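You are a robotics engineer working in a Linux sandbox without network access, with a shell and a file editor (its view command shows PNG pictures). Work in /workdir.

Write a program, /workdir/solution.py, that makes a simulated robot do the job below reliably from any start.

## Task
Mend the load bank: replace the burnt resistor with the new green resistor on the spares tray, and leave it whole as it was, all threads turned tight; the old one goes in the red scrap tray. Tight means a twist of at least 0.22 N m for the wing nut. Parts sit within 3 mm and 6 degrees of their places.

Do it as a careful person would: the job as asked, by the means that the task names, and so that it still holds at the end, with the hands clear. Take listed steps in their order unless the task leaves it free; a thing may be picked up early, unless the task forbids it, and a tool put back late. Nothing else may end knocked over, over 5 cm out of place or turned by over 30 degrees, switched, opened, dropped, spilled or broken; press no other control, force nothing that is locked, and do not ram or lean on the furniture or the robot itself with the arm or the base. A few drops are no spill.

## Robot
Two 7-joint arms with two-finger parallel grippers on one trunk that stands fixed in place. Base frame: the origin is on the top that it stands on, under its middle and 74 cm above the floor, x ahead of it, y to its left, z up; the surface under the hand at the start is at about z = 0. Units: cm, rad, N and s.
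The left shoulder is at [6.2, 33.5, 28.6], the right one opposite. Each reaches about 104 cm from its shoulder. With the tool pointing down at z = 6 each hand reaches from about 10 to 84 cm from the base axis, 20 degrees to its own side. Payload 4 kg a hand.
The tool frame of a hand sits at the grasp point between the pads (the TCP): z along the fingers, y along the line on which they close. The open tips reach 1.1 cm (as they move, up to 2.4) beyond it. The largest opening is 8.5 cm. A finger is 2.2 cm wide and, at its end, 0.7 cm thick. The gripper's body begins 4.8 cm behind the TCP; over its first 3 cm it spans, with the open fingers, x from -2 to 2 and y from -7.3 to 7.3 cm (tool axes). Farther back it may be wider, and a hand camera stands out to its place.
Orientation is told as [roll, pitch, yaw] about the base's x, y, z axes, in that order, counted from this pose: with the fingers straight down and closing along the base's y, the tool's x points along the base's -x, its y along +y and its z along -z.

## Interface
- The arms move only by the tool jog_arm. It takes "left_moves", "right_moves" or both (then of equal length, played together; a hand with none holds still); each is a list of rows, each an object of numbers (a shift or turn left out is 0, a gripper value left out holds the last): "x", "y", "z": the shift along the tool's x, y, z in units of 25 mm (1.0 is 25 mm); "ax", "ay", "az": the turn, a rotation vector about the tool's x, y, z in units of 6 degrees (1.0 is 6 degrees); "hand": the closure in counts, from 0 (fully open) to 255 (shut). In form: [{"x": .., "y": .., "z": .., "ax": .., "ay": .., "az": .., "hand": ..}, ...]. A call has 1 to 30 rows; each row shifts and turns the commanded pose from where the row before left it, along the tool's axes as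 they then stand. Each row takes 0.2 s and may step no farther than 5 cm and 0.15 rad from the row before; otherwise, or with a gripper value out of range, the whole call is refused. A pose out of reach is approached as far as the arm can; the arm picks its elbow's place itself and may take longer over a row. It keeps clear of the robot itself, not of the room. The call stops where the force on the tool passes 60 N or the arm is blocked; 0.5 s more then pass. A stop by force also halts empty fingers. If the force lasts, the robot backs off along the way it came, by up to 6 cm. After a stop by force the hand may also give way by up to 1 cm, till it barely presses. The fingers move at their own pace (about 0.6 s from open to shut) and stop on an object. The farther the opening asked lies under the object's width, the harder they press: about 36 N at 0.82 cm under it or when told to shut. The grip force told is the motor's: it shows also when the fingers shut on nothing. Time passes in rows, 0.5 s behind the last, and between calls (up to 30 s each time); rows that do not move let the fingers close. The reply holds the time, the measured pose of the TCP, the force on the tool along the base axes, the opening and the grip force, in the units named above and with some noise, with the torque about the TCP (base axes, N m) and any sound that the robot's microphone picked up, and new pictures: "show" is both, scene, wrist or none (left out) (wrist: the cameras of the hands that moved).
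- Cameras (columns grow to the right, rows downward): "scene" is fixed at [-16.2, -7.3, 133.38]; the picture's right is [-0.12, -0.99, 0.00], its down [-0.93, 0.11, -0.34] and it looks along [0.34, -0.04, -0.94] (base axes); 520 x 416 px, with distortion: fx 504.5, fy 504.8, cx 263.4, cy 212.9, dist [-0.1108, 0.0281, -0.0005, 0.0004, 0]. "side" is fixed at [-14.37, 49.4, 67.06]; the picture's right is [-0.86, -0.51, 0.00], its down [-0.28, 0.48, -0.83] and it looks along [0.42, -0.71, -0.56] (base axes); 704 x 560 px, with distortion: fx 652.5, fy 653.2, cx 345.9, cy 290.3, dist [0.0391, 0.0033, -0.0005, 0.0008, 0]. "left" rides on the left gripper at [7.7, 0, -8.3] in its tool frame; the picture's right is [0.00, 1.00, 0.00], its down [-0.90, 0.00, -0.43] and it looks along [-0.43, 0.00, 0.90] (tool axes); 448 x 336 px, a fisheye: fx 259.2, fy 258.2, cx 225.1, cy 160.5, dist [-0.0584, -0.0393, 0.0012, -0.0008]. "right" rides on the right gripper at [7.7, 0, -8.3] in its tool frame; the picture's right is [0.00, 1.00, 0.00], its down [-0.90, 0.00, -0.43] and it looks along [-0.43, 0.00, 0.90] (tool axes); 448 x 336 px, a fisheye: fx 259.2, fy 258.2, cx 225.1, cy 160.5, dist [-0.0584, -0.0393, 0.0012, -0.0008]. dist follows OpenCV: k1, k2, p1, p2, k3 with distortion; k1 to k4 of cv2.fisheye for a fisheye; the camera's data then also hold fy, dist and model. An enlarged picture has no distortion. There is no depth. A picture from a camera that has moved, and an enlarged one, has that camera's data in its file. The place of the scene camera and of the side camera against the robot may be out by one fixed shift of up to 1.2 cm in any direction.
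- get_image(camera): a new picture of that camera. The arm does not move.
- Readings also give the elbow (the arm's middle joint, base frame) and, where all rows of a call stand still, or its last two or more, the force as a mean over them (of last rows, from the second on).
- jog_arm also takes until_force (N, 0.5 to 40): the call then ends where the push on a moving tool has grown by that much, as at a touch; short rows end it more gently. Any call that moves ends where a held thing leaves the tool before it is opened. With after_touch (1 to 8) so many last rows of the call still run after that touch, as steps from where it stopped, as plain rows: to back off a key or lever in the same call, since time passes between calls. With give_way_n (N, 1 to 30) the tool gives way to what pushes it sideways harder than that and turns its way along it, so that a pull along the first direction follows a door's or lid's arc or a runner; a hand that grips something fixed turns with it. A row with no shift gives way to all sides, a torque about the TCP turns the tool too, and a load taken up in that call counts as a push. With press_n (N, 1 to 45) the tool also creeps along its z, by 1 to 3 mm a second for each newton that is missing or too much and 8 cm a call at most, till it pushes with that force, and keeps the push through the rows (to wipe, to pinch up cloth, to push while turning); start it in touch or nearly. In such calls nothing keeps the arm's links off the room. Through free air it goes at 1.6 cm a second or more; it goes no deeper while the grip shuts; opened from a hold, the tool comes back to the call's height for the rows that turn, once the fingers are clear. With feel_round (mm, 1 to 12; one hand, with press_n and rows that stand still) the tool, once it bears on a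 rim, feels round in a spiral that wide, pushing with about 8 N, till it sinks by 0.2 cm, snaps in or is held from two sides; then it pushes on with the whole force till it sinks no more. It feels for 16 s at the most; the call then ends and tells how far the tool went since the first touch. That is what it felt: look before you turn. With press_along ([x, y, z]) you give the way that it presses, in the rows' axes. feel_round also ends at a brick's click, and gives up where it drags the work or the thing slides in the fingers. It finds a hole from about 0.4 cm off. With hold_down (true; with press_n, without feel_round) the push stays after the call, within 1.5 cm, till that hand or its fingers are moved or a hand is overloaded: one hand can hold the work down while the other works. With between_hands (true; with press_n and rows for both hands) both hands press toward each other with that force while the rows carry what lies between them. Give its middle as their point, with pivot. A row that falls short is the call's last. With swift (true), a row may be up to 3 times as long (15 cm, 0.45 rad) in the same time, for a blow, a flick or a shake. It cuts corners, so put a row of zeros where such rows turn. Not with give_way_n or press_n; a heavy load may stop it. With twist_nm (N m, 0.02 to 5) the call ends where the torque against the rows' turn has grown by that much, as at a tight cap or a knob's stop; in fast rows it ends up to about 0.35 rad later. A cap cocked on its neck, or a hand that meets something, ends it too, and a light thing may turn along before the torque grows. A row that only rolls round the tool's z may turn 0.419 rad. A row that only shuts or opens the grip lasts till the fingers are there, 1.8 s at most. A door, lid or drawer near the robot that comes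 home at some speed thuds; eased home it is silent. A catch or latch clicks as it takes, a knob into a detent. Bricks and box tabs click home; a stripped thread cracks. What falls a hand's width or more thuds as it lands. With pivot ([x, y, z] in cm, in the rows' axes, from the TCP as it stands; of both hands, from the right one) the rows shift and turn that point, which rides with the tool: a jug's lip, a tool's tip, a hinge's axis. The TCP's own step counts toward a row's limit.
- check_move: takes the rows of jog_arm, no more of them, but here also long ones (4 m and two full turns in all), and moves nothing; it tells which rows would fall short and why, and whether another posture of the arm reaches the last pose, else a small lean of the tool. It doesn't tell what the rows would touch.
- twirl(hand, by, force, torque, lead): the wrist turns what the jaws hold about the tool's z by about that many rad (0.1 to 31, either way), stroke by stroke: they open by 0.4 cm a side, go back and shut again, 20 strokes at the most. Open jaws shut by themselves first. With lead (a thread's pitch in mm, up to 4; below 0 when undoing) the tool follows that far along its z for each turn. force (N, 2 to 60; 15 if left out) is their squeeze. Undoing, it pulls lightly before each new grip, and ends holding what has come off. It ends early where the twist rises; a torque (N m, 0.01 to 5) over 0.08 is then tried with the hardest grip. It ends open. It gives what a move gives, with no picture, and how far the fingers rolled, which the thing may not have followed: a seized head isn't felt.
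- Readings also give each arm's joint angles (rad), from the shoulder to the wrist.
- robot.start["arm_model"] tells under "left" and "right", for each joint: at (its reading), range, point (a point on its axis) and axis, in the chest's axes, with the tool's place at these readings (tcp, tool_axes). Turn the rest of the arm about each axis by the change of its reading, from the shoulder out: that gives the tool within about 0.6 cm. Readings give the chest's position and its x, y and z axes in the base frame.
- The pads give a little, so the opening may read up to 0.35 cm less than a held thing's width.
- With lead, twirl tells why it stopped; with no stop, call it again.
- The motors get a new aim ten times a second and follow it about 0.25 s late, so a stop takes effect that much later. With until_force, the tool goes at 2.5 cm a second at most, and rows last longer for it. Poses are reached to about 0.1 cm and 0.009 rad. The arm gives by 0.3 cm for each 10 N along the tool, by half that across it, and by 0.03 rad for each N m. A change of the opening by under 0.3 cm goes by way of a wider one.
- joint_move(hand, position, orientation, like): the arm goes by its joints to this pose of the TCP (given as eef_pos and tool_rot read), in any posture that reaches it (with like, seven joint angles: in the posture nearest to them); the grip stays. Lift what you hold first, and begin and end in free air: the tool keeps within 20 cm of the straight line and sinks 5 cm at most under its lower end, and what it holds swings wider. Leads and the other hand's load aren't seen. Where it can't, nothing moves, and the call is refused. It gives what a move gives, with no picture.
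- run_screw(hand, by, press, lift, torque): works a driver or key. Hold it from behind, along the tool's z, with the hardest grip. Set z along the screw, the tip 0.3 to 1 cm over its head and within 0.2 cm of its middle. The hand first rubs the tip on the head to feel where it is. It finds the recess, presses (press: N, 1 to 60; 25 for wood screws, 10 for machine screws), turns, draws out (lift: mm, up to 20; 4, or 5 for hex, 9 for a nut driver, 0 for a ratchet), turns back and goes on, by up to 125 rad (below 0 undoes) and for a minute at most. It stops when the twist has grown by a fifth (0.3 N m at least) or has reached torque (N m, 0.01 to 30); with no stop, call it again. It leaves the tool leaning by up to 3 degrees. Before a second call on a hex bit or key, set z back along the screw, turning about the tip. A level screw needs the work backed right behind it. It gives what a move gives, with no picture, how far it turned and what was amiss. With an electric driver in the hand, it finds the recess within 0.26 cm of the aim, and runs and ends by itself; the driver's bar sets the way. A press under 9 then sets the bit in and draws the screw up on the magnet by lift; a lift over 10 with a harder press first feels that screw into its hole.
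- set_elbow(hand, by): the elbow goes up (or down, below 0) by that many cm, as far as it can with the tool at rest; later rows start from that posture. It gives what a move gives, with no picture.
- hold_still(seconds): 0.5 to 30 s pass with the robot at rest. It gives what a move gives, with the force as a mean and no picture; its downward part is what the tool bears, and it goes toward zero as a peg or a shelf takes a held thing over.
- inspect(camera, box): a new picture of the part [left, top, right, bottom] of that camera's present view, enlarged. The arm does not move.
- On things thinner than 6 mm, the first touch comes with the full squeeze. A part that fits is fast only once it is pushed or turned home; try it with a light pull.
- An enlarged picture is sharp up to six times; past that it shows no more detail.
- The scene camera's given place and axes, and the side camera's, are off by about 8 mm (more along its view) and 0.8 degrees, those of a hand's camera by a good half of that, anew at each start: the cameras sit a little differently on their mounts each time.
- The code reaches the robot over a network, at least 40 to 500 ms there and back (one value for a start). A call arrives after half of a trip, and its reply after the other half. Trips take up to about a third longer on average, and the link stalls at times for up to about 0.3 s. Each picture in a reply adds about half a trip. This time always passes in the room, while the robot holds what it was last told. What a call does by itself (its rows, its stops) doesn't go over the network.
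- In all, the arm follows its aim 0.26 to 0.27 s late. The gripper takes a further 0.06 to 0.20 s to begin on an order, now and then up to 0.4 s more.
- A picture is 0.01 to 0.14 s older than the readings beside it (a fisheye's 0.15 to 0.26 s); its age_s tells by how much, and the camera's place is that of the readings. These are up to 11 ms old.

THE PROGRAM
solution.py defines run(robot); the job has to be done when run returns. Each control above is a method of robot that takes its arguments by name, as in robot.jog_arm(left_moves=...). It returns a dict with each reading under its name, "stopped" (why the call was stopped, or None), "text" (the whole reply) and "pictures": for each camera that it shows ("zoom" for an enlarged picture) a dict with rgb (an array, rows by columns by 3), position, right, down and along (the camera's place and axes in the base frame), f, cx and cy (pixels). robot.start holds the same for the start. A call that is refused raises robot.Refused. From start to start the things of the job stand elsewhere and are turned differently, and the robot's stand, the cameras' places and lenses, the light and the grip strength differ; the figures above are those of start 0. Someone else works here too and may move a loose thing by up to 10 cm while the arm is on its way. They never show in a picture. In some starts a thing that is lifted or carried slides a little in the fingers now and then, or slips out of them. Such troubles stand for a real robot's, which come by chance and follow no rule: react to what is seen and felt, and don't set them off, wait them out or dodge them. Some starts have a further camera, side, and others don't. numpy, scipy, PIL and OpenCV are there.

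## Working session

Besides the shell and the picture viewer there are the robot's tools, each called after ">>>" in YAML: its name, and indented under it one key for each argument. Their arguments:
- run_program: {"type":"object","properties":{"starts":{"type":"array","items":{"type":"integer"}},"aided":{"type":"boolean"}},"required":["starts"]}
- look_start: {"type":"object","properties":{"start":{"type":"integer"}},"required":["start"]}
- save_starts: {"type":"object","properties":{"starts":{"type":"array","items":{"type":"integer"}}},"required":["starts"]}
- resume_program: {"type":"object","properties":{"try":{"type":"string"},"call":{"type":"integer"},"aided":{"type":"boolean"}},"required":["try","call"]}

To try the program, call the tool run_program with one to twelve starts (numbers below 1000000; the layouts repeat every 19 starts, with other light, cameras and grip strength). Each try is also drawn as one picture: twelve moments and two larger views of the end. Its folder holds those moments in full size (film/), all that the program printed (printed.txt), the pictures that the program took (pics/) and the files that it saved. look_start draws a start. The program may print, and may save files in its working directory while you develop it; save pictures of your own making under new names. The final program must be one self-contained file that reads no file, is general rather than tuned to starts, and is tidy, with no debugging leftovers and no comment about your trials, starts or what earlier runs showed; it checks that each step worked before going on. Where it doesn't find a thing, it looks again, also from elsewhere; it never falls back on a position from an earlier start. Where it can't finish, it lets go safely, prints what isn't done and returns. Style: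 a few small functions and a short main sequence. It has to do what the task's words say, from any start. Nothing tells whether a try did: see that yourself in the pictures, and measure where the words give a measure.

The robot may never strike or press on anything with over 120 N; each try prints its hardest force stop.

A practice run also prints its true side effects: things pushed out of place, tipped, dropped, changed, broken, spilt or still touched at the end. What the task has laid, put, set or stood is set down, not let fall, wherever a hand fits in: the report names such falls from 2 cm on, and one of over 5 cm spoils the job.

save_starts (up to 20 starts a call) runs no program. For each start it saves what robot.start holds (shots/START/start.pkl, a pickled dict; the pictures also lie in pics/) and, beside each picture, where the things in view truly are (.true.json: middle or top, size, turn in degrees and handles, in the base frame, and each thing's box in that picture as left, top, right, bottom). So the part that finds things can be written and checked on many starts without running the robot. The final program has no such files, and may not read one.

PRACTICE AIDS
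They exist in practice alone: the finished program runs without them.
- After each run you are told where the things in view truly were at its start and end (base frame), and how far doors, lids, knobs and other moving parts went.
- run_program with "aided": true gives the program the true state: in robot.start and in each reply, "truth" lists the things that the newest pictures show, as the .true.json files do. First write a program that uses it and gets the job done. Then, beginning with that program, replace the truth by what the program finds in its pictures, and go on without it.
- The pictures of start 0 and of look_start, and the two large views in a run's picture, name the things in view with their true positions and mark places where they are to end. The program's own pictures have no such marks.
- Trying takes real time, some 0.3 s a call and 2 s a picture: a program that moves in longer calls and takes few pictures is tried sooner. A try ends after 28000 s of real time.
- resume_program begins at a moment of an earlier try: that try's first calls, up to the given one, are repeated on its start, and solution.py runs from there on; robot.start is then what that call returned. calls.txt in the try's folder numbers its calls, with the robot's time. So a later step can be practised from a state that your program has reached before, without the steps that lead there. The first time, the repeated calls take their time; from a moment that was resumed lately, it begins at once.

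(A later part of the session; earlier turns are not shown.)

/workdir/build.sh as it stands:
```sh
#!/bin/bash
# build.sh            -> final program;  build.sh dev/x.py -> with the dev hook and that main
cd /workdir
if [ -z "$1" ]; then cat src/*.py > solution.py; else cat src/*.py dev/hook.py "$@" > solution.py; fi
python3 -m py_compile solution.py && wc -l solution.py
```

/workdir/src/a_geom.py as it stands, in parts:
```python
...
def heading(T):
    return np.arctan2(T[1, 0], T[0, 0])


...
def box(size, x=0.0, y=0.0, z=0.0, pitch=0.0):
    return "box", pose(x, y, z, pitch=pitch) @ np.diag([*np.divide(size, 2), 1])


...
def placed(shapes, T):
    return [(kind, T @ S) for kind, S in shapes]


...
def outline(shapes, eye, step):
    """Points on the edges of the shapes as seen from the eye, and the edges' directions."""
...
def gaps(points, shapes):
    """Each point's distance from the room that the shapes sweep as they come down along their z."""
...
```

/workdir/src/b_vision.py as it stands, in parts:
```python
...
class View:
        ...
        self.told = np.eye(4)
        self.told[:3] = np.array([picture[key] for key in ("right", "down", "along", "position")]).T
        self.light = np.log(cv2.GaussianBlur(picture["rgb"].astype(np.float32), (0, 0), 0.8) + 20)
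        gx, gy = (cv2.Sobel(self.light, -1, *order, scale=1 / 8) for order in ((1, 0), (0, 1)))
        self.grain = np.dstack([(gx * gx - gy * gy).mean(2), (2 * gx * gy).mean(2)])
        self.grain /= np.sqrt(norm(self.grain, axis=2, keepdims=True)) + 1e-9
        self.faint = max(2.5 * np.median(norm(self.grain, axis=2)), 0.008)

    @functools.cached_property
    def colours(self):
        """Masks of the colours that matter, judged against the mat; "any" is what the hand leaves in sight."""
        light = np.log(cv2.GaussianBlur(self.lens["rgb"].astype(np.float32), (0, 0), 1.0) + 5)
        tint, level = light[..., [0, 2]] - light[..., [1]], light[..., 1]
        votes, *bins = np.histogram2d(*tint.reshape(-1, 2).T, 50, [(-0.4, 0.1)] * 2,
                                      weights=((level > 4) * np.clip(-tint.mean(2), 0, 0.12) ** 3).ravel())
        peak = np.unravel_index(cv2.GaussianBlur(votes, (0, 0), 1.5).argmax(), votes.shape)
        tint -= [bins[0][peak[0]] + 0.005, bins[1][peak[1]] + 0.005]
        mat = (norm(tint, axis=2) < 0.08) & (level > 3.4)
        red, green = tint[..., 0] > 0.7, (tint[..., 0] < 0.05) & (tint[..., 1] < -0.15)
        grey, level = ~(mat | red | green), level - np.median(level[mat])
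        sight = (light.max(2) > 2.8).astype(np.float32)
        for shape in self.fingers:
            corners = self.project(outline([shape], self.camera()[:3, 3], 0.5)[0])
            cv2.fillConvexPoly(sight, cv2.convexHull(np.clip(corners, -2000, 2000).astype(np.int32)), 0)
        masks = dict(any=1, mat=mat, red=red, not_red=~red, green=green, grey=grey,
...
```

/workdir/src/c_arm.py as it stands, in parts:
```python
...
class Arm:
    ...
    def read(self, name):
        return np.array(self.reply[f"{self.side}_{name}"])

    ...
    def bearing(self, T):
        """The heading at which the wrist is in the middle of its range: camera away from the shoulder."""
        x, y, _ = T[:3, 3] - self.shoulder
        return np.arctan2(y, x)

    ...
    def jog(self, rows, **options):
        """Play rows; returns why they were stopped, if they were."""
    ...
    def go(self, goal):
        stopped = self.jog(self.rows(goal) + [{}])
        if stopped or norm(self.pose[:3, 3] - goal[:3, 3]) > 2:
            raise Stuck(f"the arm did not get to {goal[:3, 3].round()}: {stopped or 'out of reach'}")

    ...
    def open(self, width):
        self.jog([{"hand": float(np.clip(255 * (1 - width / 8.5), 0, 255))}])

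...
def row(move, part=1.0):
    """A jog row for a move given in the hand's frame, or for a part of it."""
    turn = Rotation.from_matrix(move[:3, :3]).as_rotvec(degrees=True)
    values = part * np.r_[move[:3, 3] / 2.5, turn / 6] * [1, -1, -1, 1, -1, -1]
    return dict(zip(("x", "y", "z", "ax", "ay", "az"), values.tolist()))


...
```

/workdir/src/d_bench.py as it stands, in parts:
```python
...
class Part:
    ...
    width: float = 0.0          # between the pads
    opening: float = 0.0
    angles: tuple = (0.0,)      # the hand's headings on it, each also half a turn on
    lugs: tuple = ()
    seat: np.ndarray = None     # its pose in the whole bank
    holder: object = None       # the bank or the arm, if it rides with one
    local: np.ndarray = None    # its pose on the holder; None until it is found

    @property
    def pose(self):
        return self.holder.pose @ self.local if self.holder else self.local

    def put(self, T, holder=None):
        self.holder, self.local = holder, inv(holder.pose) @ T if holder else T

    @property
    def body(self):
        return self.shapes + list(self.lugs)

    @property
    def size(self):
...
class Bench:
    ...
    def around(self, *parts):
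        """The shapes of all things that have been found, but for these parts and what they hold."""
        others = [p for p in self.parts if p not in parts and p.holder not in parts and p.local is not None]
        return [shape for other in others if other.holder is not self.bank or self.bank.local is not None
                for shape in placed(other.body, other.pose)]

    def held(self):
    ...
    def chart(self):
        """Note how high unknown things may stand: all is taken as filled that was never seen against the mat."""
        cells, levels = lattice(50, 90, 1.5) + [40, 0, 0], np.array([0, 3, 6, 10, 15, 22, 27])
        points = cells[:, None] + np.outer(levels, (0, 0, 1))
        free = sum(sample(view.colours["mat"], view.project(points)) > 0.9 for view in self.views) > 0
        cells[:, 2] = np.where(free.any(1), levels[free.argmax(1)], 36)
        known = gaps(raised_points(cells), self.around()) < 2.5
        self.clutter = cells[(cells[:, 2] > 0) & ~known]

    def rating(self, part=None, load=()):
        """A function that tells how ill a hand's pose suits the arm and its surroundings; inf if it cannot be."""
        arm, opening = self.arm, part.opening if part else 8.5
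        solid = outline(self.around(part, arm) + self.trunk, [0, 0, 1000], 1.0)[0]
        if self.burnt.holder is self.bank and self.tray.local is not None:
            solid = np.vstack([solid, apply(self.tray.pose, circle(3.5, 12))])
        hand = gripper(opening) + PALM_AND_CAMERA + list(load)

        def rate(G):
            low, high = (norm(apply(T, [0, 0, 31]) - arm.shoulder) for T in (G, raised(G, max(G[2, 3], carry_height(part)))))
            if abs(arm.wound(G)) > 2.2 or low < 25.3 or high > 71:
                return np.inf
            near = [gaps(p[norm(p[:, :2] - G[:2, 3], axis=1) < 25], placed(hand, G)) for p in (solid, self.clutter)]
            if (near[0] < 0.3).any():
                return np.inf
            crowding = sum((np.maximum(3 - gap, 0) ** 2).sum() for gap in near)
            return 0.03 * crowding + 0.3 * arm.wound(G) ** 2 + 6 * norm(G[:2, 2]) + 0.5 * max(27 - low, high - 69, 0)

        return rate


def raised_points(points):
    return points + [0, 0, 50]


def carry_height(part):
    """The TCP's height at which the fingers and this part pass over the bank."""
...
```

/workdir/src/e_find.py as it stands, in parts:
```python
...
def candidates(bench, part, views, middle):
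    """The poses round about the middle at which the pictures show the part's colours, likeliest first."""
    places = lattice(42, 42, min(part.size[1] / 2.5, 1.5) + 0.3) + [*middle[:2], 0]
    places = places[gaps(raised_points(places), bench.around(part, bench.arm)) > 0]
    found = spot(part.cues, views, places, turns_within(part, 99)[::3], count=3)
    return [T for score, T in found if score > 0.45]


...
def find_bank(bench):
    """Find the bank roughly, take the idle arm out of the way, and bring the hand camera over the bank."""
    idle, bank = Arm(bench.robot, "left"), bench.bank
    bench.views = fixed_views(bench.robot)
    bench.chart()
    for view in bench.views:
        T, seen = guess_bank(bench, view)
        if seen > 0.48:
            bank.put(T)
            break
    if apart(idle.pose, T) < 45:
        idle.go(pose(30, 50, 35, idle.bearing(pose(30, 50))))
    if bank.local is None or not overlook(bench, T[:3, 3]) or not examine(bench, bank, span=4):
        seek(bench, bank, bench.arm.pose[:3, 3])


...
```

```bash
    rate, poses = bench.rating(part), [T for T in (part.pose, goal) if T is not None]
    leans = [0] if part in bench.nuts else np.radians([0, 8, -8, 16, -16, 24, -24, 31])
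    grips = [pose(0, 0, part.grip, angle + half, lean) for lean in leans for angle in part.angles for half in (0, pi)]
    return cheapest(grips, lambda grip: sum(rate(T @ grip) for T in poses))


def close_on(bench, part, G):
    """Shut the fingers on a part at this pose of the hand; tells whether they hold it."""
    arm = bench.arm
    arm.settle(G, within=0.07)
    arm.open(part.width - 1)
    if abs(arm.read("grip_width") - part.width) > 0.4:
        arm.open(part.opening)
        return False
    part.put(part.pose, arm)
    return True


def grasp(bench, part, goal=None):
    """Grip a part where it is; tells whether the grip also serves at the goal."""
    arm = bench.arm
    for _ in range(5):
        arm.open(part.opening)
        grip = choose_grip(bench, part, goal)
        serves = grip is not None
        grip = grip if serves else choose_grip(bench, part)
        if grip is None:
            raise Stuck(f"the hand cannot get at the {part.name}")
        arm.travel(hover(part.pose @ grip, carry_height(None) + 1))
        if locate(bench, part):
            G = part.pose @ grip
            arm.go(hover(G, arm.pose[2, 3]))
            if not arm.feel(G) and close_on(bench, part, G):
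                return serves
    raise Stuck(f"the {part.name} cannot be gripped")


def lift(bench, part):
    """Draw the held part straight up until it is clear of the bank."""
    arm = bench.arm
    top = raised(arm.pose, carry_height(part))
    for _ in range(3):
        if not arm.feel(top, force=7):
            return sight_held(bench, part)
        arm.settle(raised(top, arm.pose[2, 3] - 0.3))
    raise Stuck(f"the {part.name} does not come off")


def lower(bench, part, T):
    """Let the held part down to a pose, and a little past it, until it bears; tells whether it does."""
    arm, G = bench.arm, T @ inv(part.local)
    above = pose(z=1.0) @ G
    if arm.pose[2, 3] > above[2, 3] + 0.3 and arm.feel(above):
        return True
    arm.settle(above, part.local[:3, 3])
    return arm.feel(pose(z=-0.6) @ G, step=0.15)


def release(bench, part, holder=None):
    """Let go of the held part where it is, and draw the hand back."""
    arm = bench.arm
    part.put(pose(*part.pose[:3, 3], heading(part.pose)), holder)
    arm.open(part.opening)
    arm.go(hover(arm.pose, carry_height(None) + 1))


def set_down(bench, part, places, is_free):
    """Stand the held part at the best of the places (a function), once a look from above shows it free."""
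    arm = bench.arm
    for _ in range(4):
        rate = bench.rating(part, placed([box(part.size * [2, 2, 1], z=part.size[2] / 2)], part.local))
        options = [T @ pose(yaw=-heading(inv(part.local))) for T in headings(arm, places())]
        T = cheapest(options, lambda T: rate(T @ inv(part.local)) + 0.08 * apart(T, bench.bank.pose))
        if T is None:
            break
        above = raised(T @ inv(part.local), carry_height(part))
        arm.travel(above)
        if is_free(T):
            sight_held(bench, part)
            if lower(bench, part, T) and part.pose[2, 3] < T[2, 3] + 0.4:
                release(bench, part)
                part.put(raised(part.pose, T[2, 3]))
                return
            arm.go(above)
    raise Stuck(f"there is no place to set the {part.name} down")


def park(bench, part):
    """Stand the held part on a free place of the mat."""
    def is_free(T):
        points = apply(T, lattice(*part.size[:2] + 2, 0.7))
        free = share([bench.arm.glance()], "mat", points, placed(part.body, part.pose)) > 0.7
        bench.clutter = bench.clutter if free else np.vstack([bench.clutter, points[::5] + [0, 0, 12]])
        return free

    set_down(bench, part, lambda: lattice(33, 33, 3) + bench.bank.pose[:3, 3], is_free)
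    locate(bench, part)


def mount(bench, part, seat):
    """Thread the held part onto its rod and down to this pose in the bank's frame."""
    arm, bank = bench.arm, bench.bank
    for attempt in range(4):
        above = raised(bank.pose @ seat @ inv(part.local), carry_height(part))
        arm.travel(pose(yaw=heading(above)) @ pose(-4, 2.5) @ pose(yaw=-heading(above)) @ above)
        if not locate(bench, bank, about(seat)):
            continue
        sight_held(bench, part)
        arm.go(raised(bank.pose @ seat @ inv(part.local), carry_height(part)))
        for offset in [np.zeros(3), *circle(0.05 + 0.05 * attempt, 0)[attempt % 2::2]]:
            T = pose(*offset) @ bank.pose @ seat
            gates = [z for z in sorted({THREAD_START, T[2, 3]})[::-1] if part.pose[2, 3] > z - 0.3 or z == T[2, 3]]
            if any(lower(bench, part, raised(T, z)) for z in gates) and abs(part.pose[2, 3] - T[2, 3]) < 0.3:
                return
            arm.feel(pose(z=1.6 if part.pose[2, 3] < T[2, 3] else 0.5) @ arm.pose, force=7)
        lift(bench, part)
    raise Stuck(f"the {part.name} does not go into its place")


# ---------------------------------------------------------------- the wing nuts

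def turn_nut(bench, nut, angle, rest=0, **options):
    """Turn the gripped nut about its rod, following the thread; returns why it was stopped, if it was."""
    count = int(abs(angle) / 0.14) + 1
    step = nut.local @ pose(z=LEAD * angle / count / (2 * pi), yaw=angle / count) @ inv(nut.local)
    return bench.arm.jog([row(step)] * count + [{}] * rest, **options)


def stroke(bench, nut, way, **options):
    """Turn the gripped nut up (way 1) or down (way -1) to the end of the wrist's half turn."""
    return turn_nut(bench, nut, way * pi / 2 - bench.arm.wound(bench.arm.pose), **options)


def leave_nut(bench, nut, height):
    """Open the fingers and note the nut on its rod at this height."""
    turn = heading(inv(bench.bank.pose) @ nut.pose)
    nut.holder, nut.local = bench.bank, pose(nut.seat[0, 3], 0, np.clip(height, BAR_TOP, THREAD_START), turn)
    bench.arm.open(nut.opening)


def regrip(bench, nut, way, height):
    """Let go of the nut, turn the hand half a turn back, and grip it again where it is now seen."""
    arm = bench.arm
    leave_nut(bench, nut, height)
    arm.jog([row(pose(yaw=-way * pi / 8))] * 8 + [{}])
    if locate(bench, nut):
        G = nut.pose @ pose(z=nut.grip)
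        G = G @ pose(yaw=pi * (abs(wrap(heading(G) - heading(arm.pose))) > pi / 2))
        if abs(arm.wound(G)) < 2.2:
            arm.go(G)
            if close_on(bench, nut, G):
                return
    grasp(bench, nut)


def unscrew(bench, nut, height):
    """Turn the gripped nut up from this height until a light pull takes it off the thread."""
    arm = bench.arm
    for _ in range(24):
        before = arm.wound(arm.pose)
        if stroke(bench, nut, 1):
            break
        height += LEAD * (arm.wound(arm.pose) - before) / (2 * pi)
        if height > THREAD_START - 0.02:
            at = arm.pose
            if not arm.feel(pose(z=0.9) @ at, step=0.2):
                return
            arm.go(at)
        regrip(bench, nut, 1, height)
    raise Stuck("the wing nut does not come undone")


def tighten(bench, nut, height):
    """Turn the gripped nut down from this height until it is tight."""
    arm = bench.arm
    for _ in range(20):
        before = arm.wound(arm.pose)
        stopped = stroke(bench, nut, -1, twist_nm=0.2)
        height += LEAD * (arm.wound(arm.pose) - before) / (2 * pi)
        while stopped and arm.wound(arm.pose) > -2.2:
            if arm.twist() > 0.34:
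                leave_nut(bench, nut, height)
                arm.go(hover(arm.pose, carry_height(None) + 1))
                if height > BAR_TOP + 0.15:
                    raise Stuck("the wing nut binds above the bar")
                return
            turn_nut(bench, nut, -0.05)
        regrip(bench, nut, -1, height)
    raise Stuck("the wing nut does not get tight")


# ---------------------------------------------------------------- the job

def take(bench, part, goal=None):
    """Pick a part up; tells whether the grip also serves at the goal."""
    thread = part.local[2, 3] if part in bench.nuts and part.holder is bench.bank else None
    serves = grasp(bench, part, goal)
    if thread:
        unscrew(bench, part, thread)
    lift(bench, part)
    return serves


def set_aside(bench, part):
    take(bench, part)
    park(bench, part)


def scrap(bench, part):
    take(bench, part)
    set_down(bench, part, lambda: [apply(bench.tray.pose, [0, 0, 0.5])], lambda T: locate(bench, bench.tray))
    locate(bench, part)


def install(bench, part):
    is_nut = part in bench.nuts
    while not take(bench, part, None if is_nut else bench.bank.pose @ part.seat):
        park(bench, part)
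    if is_nut:
        rod = bench.bank.pose @ part.seat
        turn = bench.arm.bearing(rod) - heading(inv(part.local)) - heading(rod)
        mount(bench, part, raised(part.seat, THREAD_START) @ pose(yaw=turn))
        tighten(bench, part, THREAD_START)
    else:
        mount(bench, part, part.seat)
        release(bench, part, bench.bank)
        part.local = part.seat


def retighten(bench, nut):
    grasp(bench, nut)
    tighten(bench, nut, BAR_TOP)


def run(robot):
    bench = Bench(robot)
    survey(bench)
    for part in (*bench.nuts, bench.bar, bench.bush):
        set_aside(bench, part)
    scrap(bench, bench.burnt)
    for part in (bench.spare, bench.bush, bench.bar, *bench.nuts):
        install(bench, part)
    retighten(bench, bench.nuts[0])
E
cat > dev/hook.py <<'E'


# ================= DEV HOOK
import pickle, time, traceback
np.set_printoptions(precision=2, suppress=True, linewidth=220)
_S=dict(f=None,n=0,b=None,depth=0,view=None,truth=None,t0=time.time())
def log(*a):
    if _S['f'] is None: _S['f']=open('log.txt','a')
    print(*a,file=_S['f'],flush=True)
def desc(T): return 'None' if T is None else f"{T[:3,3]} y{np.degrees(heading(T)):.1f} t{np.degrees(T[:2,2]).round(1)}"
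def _t(): return _S['b'].arm.reply['t'] if _S['b'] else 0
def _state(b):
    ix=lambda h: None if h is None else 'arm' if h is b.arm else b.parts.index(h)
    return dict(parts=[(ix(p.holder),p.local,p.seat) for p in b.parts],mount=b.arm.mount,clutter=b.clutter)
_bi=Bench.__init__
def _binit(self,robot): _bi(self,robot); _S['b']=self
Bench.__init__=_binit
_jog=Arm.jog
def _j(a,rows,**o):
    try: return _jog(a,rows,**o)
    finally:
        r=a.reply
        if o or r['stopped'] or 'out of reach' in r['text'] or (rows and 'hand' in rows[0]) or len(rows)>2:
            log(f"  {r['t']} {a.side[0]}jog{len(rows)} {o or ''} {desc(a.pose)} F={a.read('force')} Mz={a.read('moment')[2]} w={a.read('grip_width')} {(r['stopped'] or '')[:90]}{' OUT' if 'out of reach' in r['text'] else ''} {r.get('sound') or ''}")
Arm.jog=_j
def _keep(name,tag):
    f=getattr(Arm,name)
    def g(a,*x):
        v=f(a,*x); _S['n']+=1; _S['view']=_S['n']
        lens=dict(v.lens,rgb=cv2.imencode('.png',v.lens['rgb'])[1])
        pickle.dump(dict(pic=lens,truth=a.reply.get('truth'),tool=v.tool,w=a.read('grip_width'),state=_state(_S['b']),t=a.reply['t'],by=traceback.extract_stack(limit=2)[0].name),open(f"v{_S['n']:03d}.pkl",'wb'))
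        return v
    setattr(Arm,name,g)
_keep('look','z'); _keep('glance','g')
_settle=Arm.settle
def _s(a,goal,point=(0,0,0),**k):
    t=a.reply['t']; _settle(a,goal,point,**k); log(f"  {a.reply['t']} settle {a.reply['t']-t:.1f}s miss {apply(a.pose,point)-apply(goal,point)} F={a.read('force')}")
Arm.settle=_s
_tw=Arm.twist
def _w(a):
    m=_tw(a); log(f"  twist {m:.3f} wound {np.degrees(a.wound(a.pose)):.1f}"); return m
Arm.twist=_w
_fit=fit
def fit(shapes,T,views,slack,*a,**k):
    R=_fit(shapes,T,views,slack,*a,**k); by=traceback.extract_stack(limit=3)
    by=by[1].name if not by[1].name.startswith('<') else by[0].name
    log(f"   fit v{_S['view']} {by} n{len(shapes)} seen {R[1]:.2f} d {desc(inv(T)@R[0])}"); return R
def _trace(name):
    f=globals()[name]
    def g(bench,*a,**k):
        part=a[0] if a and isinstance(a[0],Part) else None; c=time.process_time()
        tag=f"{name} {part.name if part else ''}"
        if name not in QUIET: log(f"{_t()} > {tag}")
        before=part.pose if part is not None and part.local is not None else None
        r=f(bench,*a,**k)
        if name in QUIET or name in('seek',):
            log(f"{_t()} = {tag} -> {desc(r) if isinstance(r,np.ndarray) else r}",*(['at',desc(part.pose),'d',desc(inv(before)@part.pose) if before is not None else '']+(['local',desc(part.local)] if part.holder else []) if part is not None and part.local is not None else []),f"cpu {time.process_time()-c:.1f}")
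        return r
    globals()[name]=g
QUIET=('examine','sight_nut','sight_held','choose_grip','lower','close_on')
for _n in QUIET+('survey','seek','grasp','lift','park','mount','unscrew','tighten','set_aside','scrap','install','retighten','release'):
    if _n in globals(): _trace(_n)
_run=run
def run(robot):
    try: _run(robot)
    except Exception: log(traceback.format_exc()); print('FAILED',traceback.format_exc()[-300:])
    b=_S['b']; log('END',_t(),f"real {time.time()-_S['t0']:.0f} cpu {time.process_time():.0f}"); print('END',_t())
E
cat > dev/vt.py <<'E'
import sys, glob, pickle, json, os, time
sys.path.insert(0,'/workdir/dev')
for f in sorted(glob.glob('/workdir/src/[a-y]_*.py')): exec(compile(open(f).read(),f,'exec'))
from montage import grid as mgrid
np.set_printoptions(precision=3, suppress=True, linewidth=200)
def load(f,mount=np.eye(4)):
    d=pickle.load(open(f,'rb')); T=np.eye(4); T[:3,:3]=d['R']; T[:3,3]=d['p']
    if T[2,2]<0: T=T@np.diag([1,-1,-1,1.])
    v=View(d['pic'],T,placed(gripper(float(d['w'])),T),mount); v.truth=d['truth']; v.w=float(d['w']); v.name=os.path.basename(f)[7:-4]; return v
class FakeRobot:
    def __init__(s,start): s.start=start
def bench_of(s=0): return Bench(FakeRobot(pickle.load(open(f'/workdir/shots/{s}/start.pkl','rb'))))
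def setarm(b,T,w):
    b.arm.reply=dict(b.arm.reply,right_eef_pos=T[:3,3],right_tool_rot=Rotation.from_matrix((T@pose(yaw=pi))[:3,:3]).as_euler('xyz'),right_grip_width=w)
def vload(run,n):
    """bench and view as they were when picture n of a run was taken"""
    f=glob.glob(f'/workdir/runs/{run}/v{n:03d}.pkl')[0]; d=pickle.load(open(f,'rb')); b=bench_of(); st=d['state']
    for p,(h,l,s) in zip(b.parts,st['parts']): p.holder=None if h is None else b.arm if h=='arm' else b.parts[h]; p.local=l; p.seat=s
    b.arm.mount=st['mount']; b.clutter=st['clutter']; setarm(b,d['tool'],d['w'])
    v=b.arm.view(dict(d['pic'],rgb=cv2.imdecode(d['pic']['rgb'],1))); v.truth=d['truth']; v.name=f"{run.split('start')[-1]} v{n} {d['by']}"; v.by=d['by']; v.t=d['t']
    b.arm.look=lambda *a:v; b.arm.glance=lambda:v
    return b,v
def vlist(run,by=None):
    out=[]
    for f in sorted(glob.glob(f'/workdir/runs/{run}/v[0-9]*.pkl')):
        if by is None or pickle.load(open(f,'rb'))['by'] in by: out.append(int(os.path.basename(f)[1:-4]))
    return out
def tr(v,name,near=None):
    c=[t for t in v.truth if t['name']==name]
    if near is not None: c.sort(key=lambda t:norm(np.array(t['centre'])-near))
    return c[0] if c else None
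def overlay(v,shapes,screens=(),step=0.1,S=1,reach=None,label=''):
    im=cv2.resize(v.lens['rgb'][...,::-1],None,fx=S,fy=S,interpolation=cv2.INTER_CUBIC)
    if shapes:
        p,uv,n,s=v.edges(shapes,list(screens),step)
        for u in (uv+.5)*S-.5: cv2.circle(im,tuple(np.round(u).astype(int).tolist()),0 if S<=1 else 1,(0,0,255),-1)
    cv2.putText(im,getattr(v,'name','')+' '+label,(3,14),0,.45,(0,255,255),1)
    return im
def save(ims,cols,name='a'): cv2.imwrite(f'/workdir/view/{name}.png',mgrid(ims,cols))
def desc(T): return 'None' if T is None else f"{T[:3,3]} yaw {np.degrees(heading(T)):.2f} tilt {np.degrees(T[:2,2])}"
def shot(s):
    st=pickle.load(open(f'/workdir/shots/{s}/start.pkl','rb')); T={}
    for f in glob.glob(f'/workdir/shots/{s}/pics/*.true.json'):
        for t in json.load(open(f))['things']:
            if t['name']=='green resistor' and t['centre'][2]>6: continue
            T[t['name']]=t
    return st,T
def mdesc(m): return f"{m[:3,3]} {np.degrees(Rotation.from_matrix(m[:3,:3]).as_rotvec())}"
E
cat > dev/t10.py <<'E'
from vt import *
# offline: chart from fixed views, grips and parking with true poses
ims=[]
for s in map(int,sys.argv[1:]):
    st,T=shot(s); _,T2=shot(s+19); T={**T2,**T}; b=bench_of(s)
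    P=lambda n:pose(*T[n].get('centre',T[n].get('top'))[:2],0,np.radians(T[n]['yaw']))
    b.bank.put(P('load bank base')); b.tray.put(P('red scrap tray inside')); b.spare.put(P('green resistor')@pose(yaw=-pi/2)@pose(-.7)); b.assemble(4.2)
    b.views=[View(st['pictures'][c]) for c in('scene','side')]; t0=time.time(); b.chart(); out=[]
    def gd(p,goal=None):
        g=choose_grip(b,p,goal)
        if g is None: return 'NONE'
        G=p.pose@g; r=b.rating(p); return f"({np.degrees(heading(g)):.0f},{np.degrees(np.arcsin(-g[2,0])):.0f},w{b.arm.wound(G):.1f},c{r(G):.1f}"+(f",w{b.arm.wound(goal@g):.1f},c{r(goal@g):.1f})" if goal is not None else ')')
    b.clutter=b.clutter[norm(b.clutter[:,:2]-b.bank.pose[:2,3],axis=1)>16]
    for p in (*b.nuts,b.bar,b.bush,b.burnt):
        out.append(gd(p)); p.put(pose(100,100))
    out.append(gd(b.spare,b.bank.pose@b.spare.seat))
    print(s,*out,'%.1fs'%(time.time()-t0))
E
OMP_NUM_THREADS=1 python3 dev/t10.py $(seq 0 18)
```

```text
0 (180,-0,w0.8,c2.8) (180,-0,w0.6,c2.7) (180,-0,w0.7,c0.9) (135,-0,w0.0,c1.1) (-134,-0,w0.0,c2.5) (134,24,w0.3,c2.8,w-1.6,c7.0) 1.9s
1 (180,-0,w0.8,c2.8) (180,-0,w0.6,c2.7) (180,-0,w0.7,c0.9) (135,-0,w-0.0,c1.0) (-134,-0,w0.0,c2.5) (134,-0,w0.9,c1.6,w-1.6,c3.2) 2.4s
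2 (180,-0,w-0.4,c2.6) (180,-0,w-0.3,c2.6) (180,-0,w-0.3,c0.7) (-135,-0,w0.4,c1.7) (-46,8,w0.4,c3.8) (46,-8,w-0.7,c1.9,w2.0,c4.9) 2.1s
3 (0,-0,w-1.1,c3.1) (0,-0,w-1.4,c3.3) (0,-0,w-1.3,c1.2) (45,-0,w-0.4,c1.3) (134,-0,w-0.4,c2.6) (46,8,w-1.2,c1.6,w-1.9,c4.2) 2.6s
4 (180,-0,w0.7,c2.8) (180,-0,w0.6,c2.7) (180,-0,w0.6,c0.8) (135,-0,w-0.0,c1.1) (-134,-0,w-0.0,c2.5) (-134,-0,w-0.5,c0.1,w-0.0,c2.5) 2.3s
5 (180,-0,w1.2,c3.0) (180,-0,w0.9,c2.9) (180,-0,w1.0,c1.1) (135,-0,w0.4,c1.1) (-134,-0,w0.4,c2.5) (-46,-0,w0.3,c0.7,w1.9,c3.6) 2.3s
6 (180,-0,w1.2,c3.1) (180,-0,w1.0,c2.9) (180,-0,w1.1,c1.1) (135,-0,w0.5,c1.1) (-134,-0,w0.5,c2.6) (-46,-0,w-0.9,c0.4,w2.0,c3.7) 1.9s
7 (180,-0,w-0.1,c2.6) (180,-0,w-0.0,c2.6) (180,-0,w-0.0,c0.7) (135,-0,w-0.8,c1.8) (-46,8,w0.7,c3.9) (-46,8,w-0.5,c1.9,w0.7,c3.9) 1.7s
8 (180,-0,w0.7,c2.8) (180,-0,w0.6,c2.7) (180,-0,w0.6,c0.9) (135,-0,w-0.0,c1.0) (-134,-0,w-0.0,c2.5) (134,8,w-1.0,c1.2,w-1.6,c3.9) 2.3s
9 (0,-0,w-1.3,c3.2) (180,-0,w1.6,c3.4) (0,-0,w-1.4,c1.3) (45,-0,w-0.5,c1.2) (134,-0,w-0.5,c2.5) (-134,-0,w1.4,c2.1,w1.1,c2.8) 2.3s
10 (180,-0,w1.0,c2.9) (180,-0,w0.8,c2.8) (180,-0,w0.9,c1.0) (135,-0,w0.2,c1.1) (-134,-0,w0.2,c2.5) (134,8,w0.7,c1.0,w-1.4,c3.7) 2.1s
11 (180,-0,w1.4,c3.3) (180,-0,w1.1,c3.0) (180,-0,w1.3,c1.2) (135,-0,w0.6,c1.2) (-134,-0,w0.7,c2.6) NONE 1.6s
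12 (0,-0,w0.5,c2.7) (0,-0,w0.6,c2.8) (0,-0,w0.6,c0.9) (-45,-0,w-0.2,c1.3) (46,-0,w-0.2,c2.4) (46,-16,w0.3,c2.4,w-0.2,c4.0) 1.8s
13 (180,-0,w-0.5,c2.8) (180,-0,w-0.4,c2.7) (180,-0,w-0.5,c0.8) (-135,-0,w0.2,c1.1) (-46,-0,w0.2,c2.5) (-46,-0,w-1.5,c0.7,w0.2,c2.5) 2.1s
14 (180,-0,w0.5,c2.7) (180,-0,w0.3,c2.6) (180,-0,w0.4,c0.8) (135,-0,w-0.3,c1.6) (-134,8,w-0.3,c3.8) (134,-8,w-0.0,c1.4,w-1.9,c5.0) 1.8s
15 (180,-0,w0.5,c2.7) (180,-0,w0.3,c2.6) (180,-0,w0.4,c0.8) (135,-0,w-0.3,c1.1) (-134,-0,w-0.3,c2.5) (-134,-0,w0.8,c0.2,w-0.3,c2.5) 2.4s
16 (180,-0,w-0.7,c2.8) (180,-0,w-0.5,c2.7) (180,-0,w-0.6,c0.9) (-135,-0,w0.1,c1.6) (-46,8,w0.0,c3.8) (46,-16,w0.5,c2.3,w1.6,c5.6) 1.6s
17 (180,-0,w1.1,c3.0) (180,-0,w0.9,c2.8) (180,-0,w1.0,c1.0) (135,-0,w0.3,c1.1) (-134,-0,w0.3,c2.5) (134,-0,w0.0,c0.0,w-1.3,c2.9) 2.1s
18 (180,-0,w0.3,c2.7) (180,-0,w0.2,c2.6) (180,-0,w0.3,c0.8) (135,8,w-0.5,c1.9) (-134,8,w-0.5,c4.2) (-46,16,w-0.9,c2.1,w1.1,c5.4) 1.5s
```

```bash
cd /workdir && python3 - <<'E'
def sub(f,a,b):
    s=open(f).read(); assert s.count(a)==1,(f,a,s.count(a)); open(f,'w').write(s.replace(a,b))
d='src/d_bench.py'; e='src/e_find.py'; w='src/f_work.py'
sub(d,'''    @property
    def size(self):
        """Half its length, half its width, and its height."""
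        return np.abs(outline(self.body, [0, 0, 100], 0.5)[0]).max(0)
''','''    @functools.cached_property
    def size(self):
        """Half its length, half its width, and its height."""
        return np.abs(outline(self.body, [0, 0, 100], 0.5)[0]).max(0)

    @property
    def bounds(self):
        return [box(self.size * [2, 2, 1], z=self.size[2] / 2)]
''')
sub(d,'''        others = [p for p in self.parts if p not in parts and p.holder not in parts and p.local is not None]
        return [shape for other in others if other.holder is not self.bank or self.bank.local is not None
                for shape in placed(other.body, other.pose)]
''','''        others = [p for p in self.parts if p not in parts and (p.holder or p) not in parts and p.found]
        return [shape for other in others for shape in placed(other.body, other.pose)]

    def room(self, places, but=None):
        """Each place's distance from the nearest thing that has been found standing on the table."""
        standing = [p for p in self.parts if p.found and not p.holder and p is not but]
        return gaps(places + [0, 0, 50], [shape for p in standing for shape in placed(p.bounds, p.pose)])
''')
sub(d,'''    def put(self, T, holder=None):''','''    @property
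    def found(self):
        return self.local is not None and getattr(self.holder, "found", True)

    def put(self, T, holder=None):''')
sub(d,'''        known = gaps(raised_points(cells), self.around()) < 2.5
        self.clutter = cells[(cells[:, 2] > 0) & ~known]''','''        self.clutter = cells[(cells[:, 2] > 0) & (self.room(cells) > 2.5)]''')
sub(d,'''def raised_points(points):
    return points + [0, 0, 50]


''','')
sub(d,'self.tray.local is not None','self.tray.found')
sub(e,'places[gaps(raised_points(places), bench.around(part, bench.arm)) > 0]','places[bench.room(places, part) > 0]')
sub(e,'''        idle.go(pose(30, 50, 35, idle.bearing(pose(30, 50))))
    if bank.local is None or''','''        idle.jog([row(inv(idle.pose) @ pose(30, 50, 35, heading(idle.pose)), 1 / 20)] * 20)
    if not bank.found or''')
sub(w,'placed([box(part.size * [2, 2, 1], z=part.size[2] / 2)], part.local)','placed(part.bounds, part.local)')
E
./build.sh dev/empty.py 2>/dev/null || (touch dev/empty.py; ./build.sh dev/empty.py)
```

```text
1102 solution.py
```

>>> run_program:
  starts: [0,1,11,12,15,18]
  aided: true

```text
start 0: the program ran to its end; ended at 74 s after 28 calls; force stops 0; side effects: none; picture: runs/014_start0/film.png
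truly, at the start (base frame, cm): load bank base middle [27.6, -13.7, 8.4], turned -99.0 degrees; ceramic bush middle [28.3, -9.5, 2.2], turned -99.0 degrees; green resistor middle [27.6, -9.4, 7.9], turned -99.0 degrees; ceramic bush middle [28.3, -9.5, 13.6], turned -99.0 degrees; ceramic bush middle [27.0, -17.8, 2.2], turned -99.0 degrees; green resistor middle [12.4, -42.9, 5.5], turned -81.0 degrees; ceramic bush middle [27.0, -17.8, 13.6], turned -99.0 degrees; clamp bar middle [27.6, -13.7, 15.0], turned -99.0 degrees; wing nut middle [28.3, -9.5, 16.4], turned -99.0 degrees; wing nut middle [27.0, -17.8, 16.4], turned -99.0 degrees; burnt resistor middle [26.3, -17.7, 7.9], turned -99.0 degrees; red scrap tray inside top [21.7, 17.3, 0.5], turned -80.0 degrees; load bank leaflet middle [48.3, -10.9, 13.3], turned -91.0 degrees; green patch lead middle [52.7, 16.6, 0.8]; green banana plug middle [42.2, 14.6, 1.2], turned -90.0 degrees; green banana plug middle [42.2, 18.6, 1.2], turned -90.0 degrees
truly, at the end (base frame, cm): load bank base middle [27.6, -13.7, 8.4], turned -99.0 degrees; ceramic bush middle [28.3, -9.5, 2.2], turned -99.0 degrees; green resistor middle [27.6, -9.4, 7.9], turned -99.0 degrees; ceramic bush middle [28.3, -9.5, 13.6], turned -99.0 degrees; ceramic bush middle [27.0, -17.8, 2.2], turned -99.0 degrees; green resistor middle [12.4, -42.9, 5.5], turned -81.0 degrees; ceramic bush middle [27.0, -17.8, 13.6], turned -99.0 degrees; clamp bar middle [27.6, -13.7, 15.0], turned -99.0 degrees; wing nut middle [28.3, -9.5, 16.4], turned -99.0 degrees; wing nut middle [27.0, -17.8, 16.4], turned -99.0 degrees; burnt resistor middle [26.3, -17.7, 7.9], turned -99.0 degrees; red scrap tray inside top [21.7, 17.3, 0.5], turned -80.0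 degrees; load bank leaflet middle [48.3, -10.9, 13.3], turned -91.0 degrees; grey t-shirt middle [35.9, 51.0, 2.9]; green banana plug middle [42.2, 14.6, 1.2], turned -90.0 degrees; red scrap tray middle [21.7, 17.3, 1.8], turned -80.0 degrees
FAILED ~~~~~~~~~~~~~~^^^^^^
  File "solution.py", line 390, in travel
    self.go(goal)
    ~~~~~~~^^^^^^
  File "solution.py", line 379, in go
    raise Stuck(f"the arm did not get to {goal[:3, 3].round()}: {stopped or 'out of reach'}")
<run_path>.Stuck: the arm did not get to [22. 17. 33.]: out of reach

END 74.0

start 1: the program ran to its end; ended at 75 s after 29 calls; force stops 0; side effects: none; picture: runs/014_start1/film.png
truly, at the start (base frame, cm): load bank base middle [22.8, -11.7, 8.4], turned -90.0 degrees; ceramic bush middle [22.8, -7.5, 2.2], turned -90.0 degrees; green resistor middle [22.1, -7.5, 7.9], turned -90.0 degrees; ceramic bush middle [22.8, -7.5, 13.6], turned -90.0 degrees; ceramic bush middle [22.8, -15.9, 2.2], turned -90.0 degrees; green resistor middle [35.0, -48.5, 5.5], turned -18.0 degrees; ceramic bush middle [22.8, -15.9, 13.6], turned -90.0 degrees; clamp bar middle [22.8, -11.7, 15.0], turned -90.0 degrees; wing nut middle [22.8, -7.5, 16.4], turned -90.0 degrees; wing nut middle [22.8, -15.9, 16.4], turned -90.0 degrees; burnt resistor middle [22.1, -15.9, 7.9], turned -90.0 degrees; red scrap tray inside top [19.3, 12.6, 0.5], turned -61.0 degrees; load bank leaflet middle [53.0, -16.0, 13.3], turned -90.0 degrees; yellow banana plug middle [47.2, -41.6, 1.2], turned -90.0 degrees; yellow banana plug middle [47.2, -45.6, 1.2], turned -90.0 degrees; blue banana plug middle [47.2, -49.2, 1.2], turned -90.0 degrees
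truly, at the end (base frame, cm): load bank base middle [22.8, -11.7, 8.4], turned -90.0 degrees; ceramic bush middle [22.8, -7.5, 2.2], turned -90.0 degrees; green resistor middle [22.1, -7.5, 7.9], turned -90.0 degrees; ceramic bush middle [22.8, -7.5, 13.6], turned -90.0 degrees; ceramic bush middle [22.8, -15.9, 2.2], turned -90.0 degrees; green resistor middle [35.0, -48.5, 5.5], turned -18.0 degrees; ceramic bush middle [22.8, -15.9, 13.6], turned -90.0 degrees; clamp bar middle [22.8, -11.7, 15.0], turned -90.0 degrees; wing nut middle [22.8, -7.5, 16.4], turned -90.0 degrees; wing nut middle [22.8, -15.9, 16.4], turned -90.0 degrees; burnt resistor middle [22.1, -15.9, 7.9], turned -90.0 degrees; red scrap tray inside top [19.3, 12.6, 0.5], turned -61.0 degrees; grey t-shirt middle [40.9, 46.0, 2.9]; red scrap tray middle [19.3, 12.6, 1.8], turned -61.0 degrees; load bank leaflet middle [53.0, -16.0, 13.3], turned -90.0 degrees; green banana plug middle [47.2, 9.6, 1.2], turned -90.0 degrees
FAILED ~~~~~~~~~~~~~~^^^^^^
  File "solution.py", line 390, in travel
    self.go(goal)
    ~~~~~~~^^^^^^
  File "solution.py", line 379, in go
    raise Stuck(f"the arm did not get to {goal[:3, 3].round()}: {stopped or 'out of reach'}")
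<run_path>.Stuck: the arm did not get to [19. 12. 33.]: out of reach

END 74.9

start 11: the program ran to its end; ended at 50 s after 23 calls; force stops 0; side effects: none; picture: runs/014_start11/film.png
truly, at the start (base frame, cm): load bank base middle [21.2, -14.3, 8.4], turned -57.0 degrees; ceramic bush middle [18.9, -10.8, 2.2], turned -57.0 degrees; green resistor middle [18.3, -11.1, 7.9], turned -57.0 degrees; ceramic bush middle [18.9, -10.8, 13.6], turned -57.0 degrees; ceramic bush middle [23.5, -17.8, 2.2], turned -57.0 degrees; green resistor middle [12.9, -41.7, 5.5], turned -13.0 degrees; ceramic bush middle [23.5, -17.8, 13.6], turned -57.0 degrees; clamp bar middle [21.2, -14.3, 15.0], turned -57.0 degrees; wing nut middle [18.9, -10.8, 16.4], turned -57.0 degrees; wing nut middle [23.5, -17.8, 16.4], turned -57.0 degrees; burnt resistor middle [22.9, -18.2, 7.9], turned -57.0 degrees; red scrap tray inside top [20.8, 9.6, 0.5], turned -122.0 degrees; load bank leaflet middle [53.0, -16.0, 13.3], turned -90.0 degrees; green banana plug middle [47.2, 9.6, 1.2], turned -90.0 degrees; green patch lead middle [57.7, 11.6, 0.8]; green banana plug middle [47.2, 13.6, 1.2], turned -90.0 degrees
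truly, at the end (base frame, cm): load bank base middle [21.2, -14.3, 8.4], turned -57.0 degrees; ceramic bush middle [18.9, -10.8, 2.2], turned -57.0 degrees; green resistor middle [18.3, -11.1, 7.9], turned -57.0 degrees; ceramic bush middle [18.9, -10.8, 13.6], turned -57.0 degrees; ceramic bush middle [23.5, -17.8, 2.2], turned -57.0 degrees; green resistor middle [12.9, -41.7, 5.5], turned -13.0 degrees; ceramic bush middle [23.5, -17.8, 13.6], turned -57.0 degrees; clamp bar middle [21.2, -14.3, 15.0], turned -57.0 degrees; wing nut middle [18.9, -10.8, 16.4], turned -57.0 degrees; wing nut middle [23.5, -17.8, 16.4], turned -57.0 degrees; burnt resistor middle [22.9, -18.2, 7.9], turned -57.0 degrees; red scrap tray inside top [20.8, 9.6, 0.5], turned -122.0 degrees; red scrap tray middle [20.8, 9.6, 1.8], turned -122.0 degrees; grey t-shirt middle [40.9, 46.0, 2.9]; load bank leaflet middle [53.0, -16.0, 13.3], turned -90.0 degrees; green banana plug middle [47.2, 9.6, 1.2], turned -90.0 degrees
FAILED ~^^^^^^^
  File "solution.py", line 1029, in run
    survey(bench)
    ~~~~~~^^^^^^^
  File "solution.py", line 1090, in g
    r=f(bench,*a,**k)
  File "solution.py", line 762, in survey
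    raise Stuck("the load bank is not seen well enough")
<run_path>.Stuck: the load bank is not seen well enough

END 49.0

start 12: the program ran to its end; ended at 2281 s after 1093 calls; force stops 0; side effects: none; picture: runs/014_start12/film.png
truly, at the start (base frame, cm): load bank base middle [53.7, -59.7, 8.4], turned 4.0 degrees; ceramic bush middle [49.5, -60.0, 2.2], turned 4.0 degrees; green resistor middle [49.5, -60.7, 7.9], turned 4.0 degrees; ceramic bush middle [49.5, -60.0, 13.6], turned 4.0 degrees; ceramic bush middle [57.9, -59.4, 2.2], turned 4.0 degrees; green resistor middle [64.4, -74.8, 5.5], turned 25.0 degrees; ceramic bush middle [57.9, -59.4, 13.6], turned 4.0 degrees; clamp bar middle [53.7, -59.7, 15.0], turned 4.0 degrees; wing nut middle [49.5, -60.0, 16.4], turned 4.0 degrees; wing nut middle [57.9, -59.4, 16.4], turned 4.0 degrees; burnt resistor middle [57.9, -60.1, 7.9], turned 4.0 degrees; red scrap tray inside top [45.0, -36.7, 0.5], turned -24.0 degrees; red banana plug middle [48.4, -9.9, 1.2], turned -45.0 degrees; red banana plug middle [51.2, -12.7, 1.2], turned -45.0 degrees; grey t-shirt middle [31.7, -2.2, 2.9]; black banana plug middle [53.7, -15.3, 1.2], turned -45.0 degrees
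truly, at the end (base frame, cm): load bank base middle [53.4, -59.5, 8.4], turned 3.0 degrees; ceramic bush middle [49.2, -59.7, 2.2], turned 3.0 degrees; green resistor middle [49.3, -60.4, 7.9], turned 3.0 degrees; ceramic bush middle [49.2, -59.7, 13.6], turned 3.0 degrees; ceramic bush middle [57.5, -59.2, 2.2], turned 3.0 degrees; green resistor middle [57.5, -59.9, 7.9], turned 4.0 degrees; ceramic bush middle [57.6, -59.2, 13.6], turned 3.0 degrees; clamp bar middle [53.5, -59.4, 15.0], turned 3.0 degrees; wing nut middle [49.2, -59.7, 16.4], turned 100.0 degrees; wing nut middle [57.6, -59.2, 16.4], turned 144.0 degrees; burnt resistor middle [45.7, -36.8, 6.0], turned 40.0 degrees; red scrap tray inside top [45.0, -36.7, 0.5], turned -24.0 degrees; red banana plug middle [48.4, -9.9, 1.2], turned -45.0 degrees; red banana plug middle [51.2, -12.7, 1.2], turned -45.0 degrees; grey t-shirt middle [31.7, -2.2, 2.9]; black banana plug middle [53.7, -15.3, 1.2], turned -45.0 degrees
END 2280.9

start 15: the program ran to its end; ended at 728 s after 296 calls; force stops 0; side effects: bank bar is still touched; picture: runs/014_start15/film.png
truly, at the start (base frame, cm): load bank base middle [13.4, -6.8, 8.4], turned -83.0 degrees; ceramic bush middle [12.9, -2.7, 2.2], turned -83.0 degrees; green resistor middle [12.2, -2.8, 7.9], turned -83.0 degrees; ceramic bush middle [12.9, -2.7, 13.6], turned -83.0 degrees; ceramic bush middle [14.0, -11.0, 2.2], turned -83.0 degrees; green resistor middle [31.2, -10.6, 5.5], turned -48.0 degrees; ceramic bush middle [14.0, -11.0, 13.6], turned -83.0 degrees; clamp bar middle [13.4, -6.8, 15.0], turned -83.0 degrees; wing nut middle [12.9, -2.7, 16.4], turned -83.0 degrees; wing nut middle [14.0, -11.0,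 16.4], turned -83.0 degrees; burnt resistor middle [13.3, -11.1, 7.9], turned -83.0 degrees; red scrap tray inside top [17.7, 17.4, 0.5], turned -111.0 degrees; load bank leaflet middle [53.6, -11.2, 13.3], turned -91.0 degrees; green banana plug middle [47.2, 14.6, 1.2], turned -90.0 degrees; green banana plug middle [47.2, 18.6, 1.2], turned -90.0 degrees; green patch lead middle [57.7, 16.6, 0.8]
truly, at the end (base frame, cm): load bank base middle [13.5, -6.9, 8.4], turned -83.0 degrees; ceramic bush middle [13.0, -2.7, 2.2], turned -83.0 degrees; green resistor middle [12.3, -2.8, 7.9], turned -83.0 degrees; ceramic bush middle [13.0, -2.7, 13.6], turned -83.0 degrees; ceramic bush middle [14.1, -11.0, 2.2], turned -83.0 degrees; green resistor middle [31.2, -10.6, 5.5], turned -48.0 degrees; ceramic bush middle [14.1, -11.0, 13.6], turned -83.0 degrees; clamp bar middle [-7.4, 6.8, 20.0], turned -42.0 degrees; wing nut middle [25.4, 2.1, 0.9], turned -74.0 degrees; wing nut middle [22.6, -3.8, 0.9], turned -173.0 degrees; burnt resistor middle [13.4, -11.1, 7.9], turned -83.0 degrees; red scrap tray inside top [17.7, 17.4, 0.5], turned -111.0 degrees; grey t-shirt middle [40.9, 51.0, 2.9]; red scrap tray middle [17.7, 17.4, 1.8], turned -111.0 degrees; red banana plug middle [47.2, 33.8, 1.2], turned -90.0 degrees; red banana plug middle [47.2, 29.8, 1.2], turned -90.0 degrees
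FAILED ~~~~~~~~~~^^^^^^^
  File "solution.py", line 390, in travel
    self.go(goal)
    ~~~~~~~^^^^^^
  File "solution.py", line 379, in go
    raise Stuck(f"the arm did not get to {goal[:3, 3].round()}: {stopped or 'out of reach'}")
<run_path>.Stuck: the arm did not get to [-19.  -7.  22.]: out of reach

END 727.7

start 18: the program ran to its end; ended at 344 s after 138 calls; force stops 0; side effects: bank nut1 is still touched; picture: runs/014_start18/film.png
truly, at the start (base frame, cm): load bank base middle [19.4, -16.3, 8.4], turned -114.0 degrees; ceramic bush middle [21.2, -12.5, 2.2], turned -114.0 degrees; green resistor middle [20.5, -12.2, 7.9], turned -114.0 degrees; ceramic bush middle [21.1, -12.5, 13.6], turned -114.0 degrees; ceramic bush middle [17.7, -20.2, 2.2], turned -114.0 degrees; green resistor middle [30.8, -32.1, 5.5], turned 86.0 degrees; ceramic bush middle [17.7, -20.2, 13.6], turned -114.0 degrees; clamp bar middle [19.4, -16.3, 15.0], turned -114.0 degrees; wing nut middle [21.2, -12.5, 16.4], turned -114.0 degrees; wing nut middle [17.7, -20.2, 16.4], turned -114.0 degrees; burnt resistor middle [17.1, -19.9, 7.9], turned -114.0 degrees; red scrap tray inside top [18.7, 8.4, 0.5], turned -61.0 degrees; load bank leaflet middle [53.6, -15.8, 13.3], turned -93.0 degrees; green banana plug middle [47.2, 9.6, 1.2], turned -90.0 degrees; green patch lead middle [57.7, 11.6, 0.8]; green banana plug middle [47.2, 13.6, 1.2], turned -90.0 degrees
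truly, at the end (base frame, cm): load bank base middle [13.9, -22.8, 8.4], turned 32.0 degrees; ceramic bush middle [10.4, -25.0, 2.2], turned 32.0 degrees; green resistor middle [10.7, -25.6, 7.9], turned 32.0 degrees; ceramic bush middle [10.4, -25.0, 13.6], turned 32.0 degrees; ceramic bush middle [17.5, -20.6, 2.2], turned 32.0 degrees; green resistor middle [30.8, -32.1, 5.5], turned 86.0 degrees; ceramic bush middle [17.5, -20.6, 13.6], turned 32.0 degrees; clamp bar middle [13.9, -22.8, 15.0], turned 32.0 degrees; wing nut middle [10.4, -25.0, 16.4], turned 32.0 degrees; wing nut middle [31.6, -19.6, 20.4], turned 7.0 degrees; burnt resistor middle [17.9, -21.2, 7.9], turned 32.0 degrees; red scrap tray inside top [18.7, 8.4, 0.5], turned -61.0 degrees; load bank leaflet middle [53.6, -15.8, 13.3], turned -93.0 degrees; spares tray middle [24.9, -40.5, 1.1], turned -94.0 degrees; grey t-shirt middle [40.9, 46.0, 2.9]; yellow banana plug middle [47.2, -41.6, 1.2], turned -90.0 degrees
FAILED set_down
    sight_held(bench, part)
    ~~~~~~~~~~^^^^^^^^^^^^^
  File "solution.py", line 1090, in g
    r=f(bench,*a,**k)
  File "solution.py", line 707, in sight_held
    raise Stuck(f"the {part.name} is not properly in the fingers")
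<run_path>.Stuck: the wing nut is not properly in the fingers

END 342.6
```

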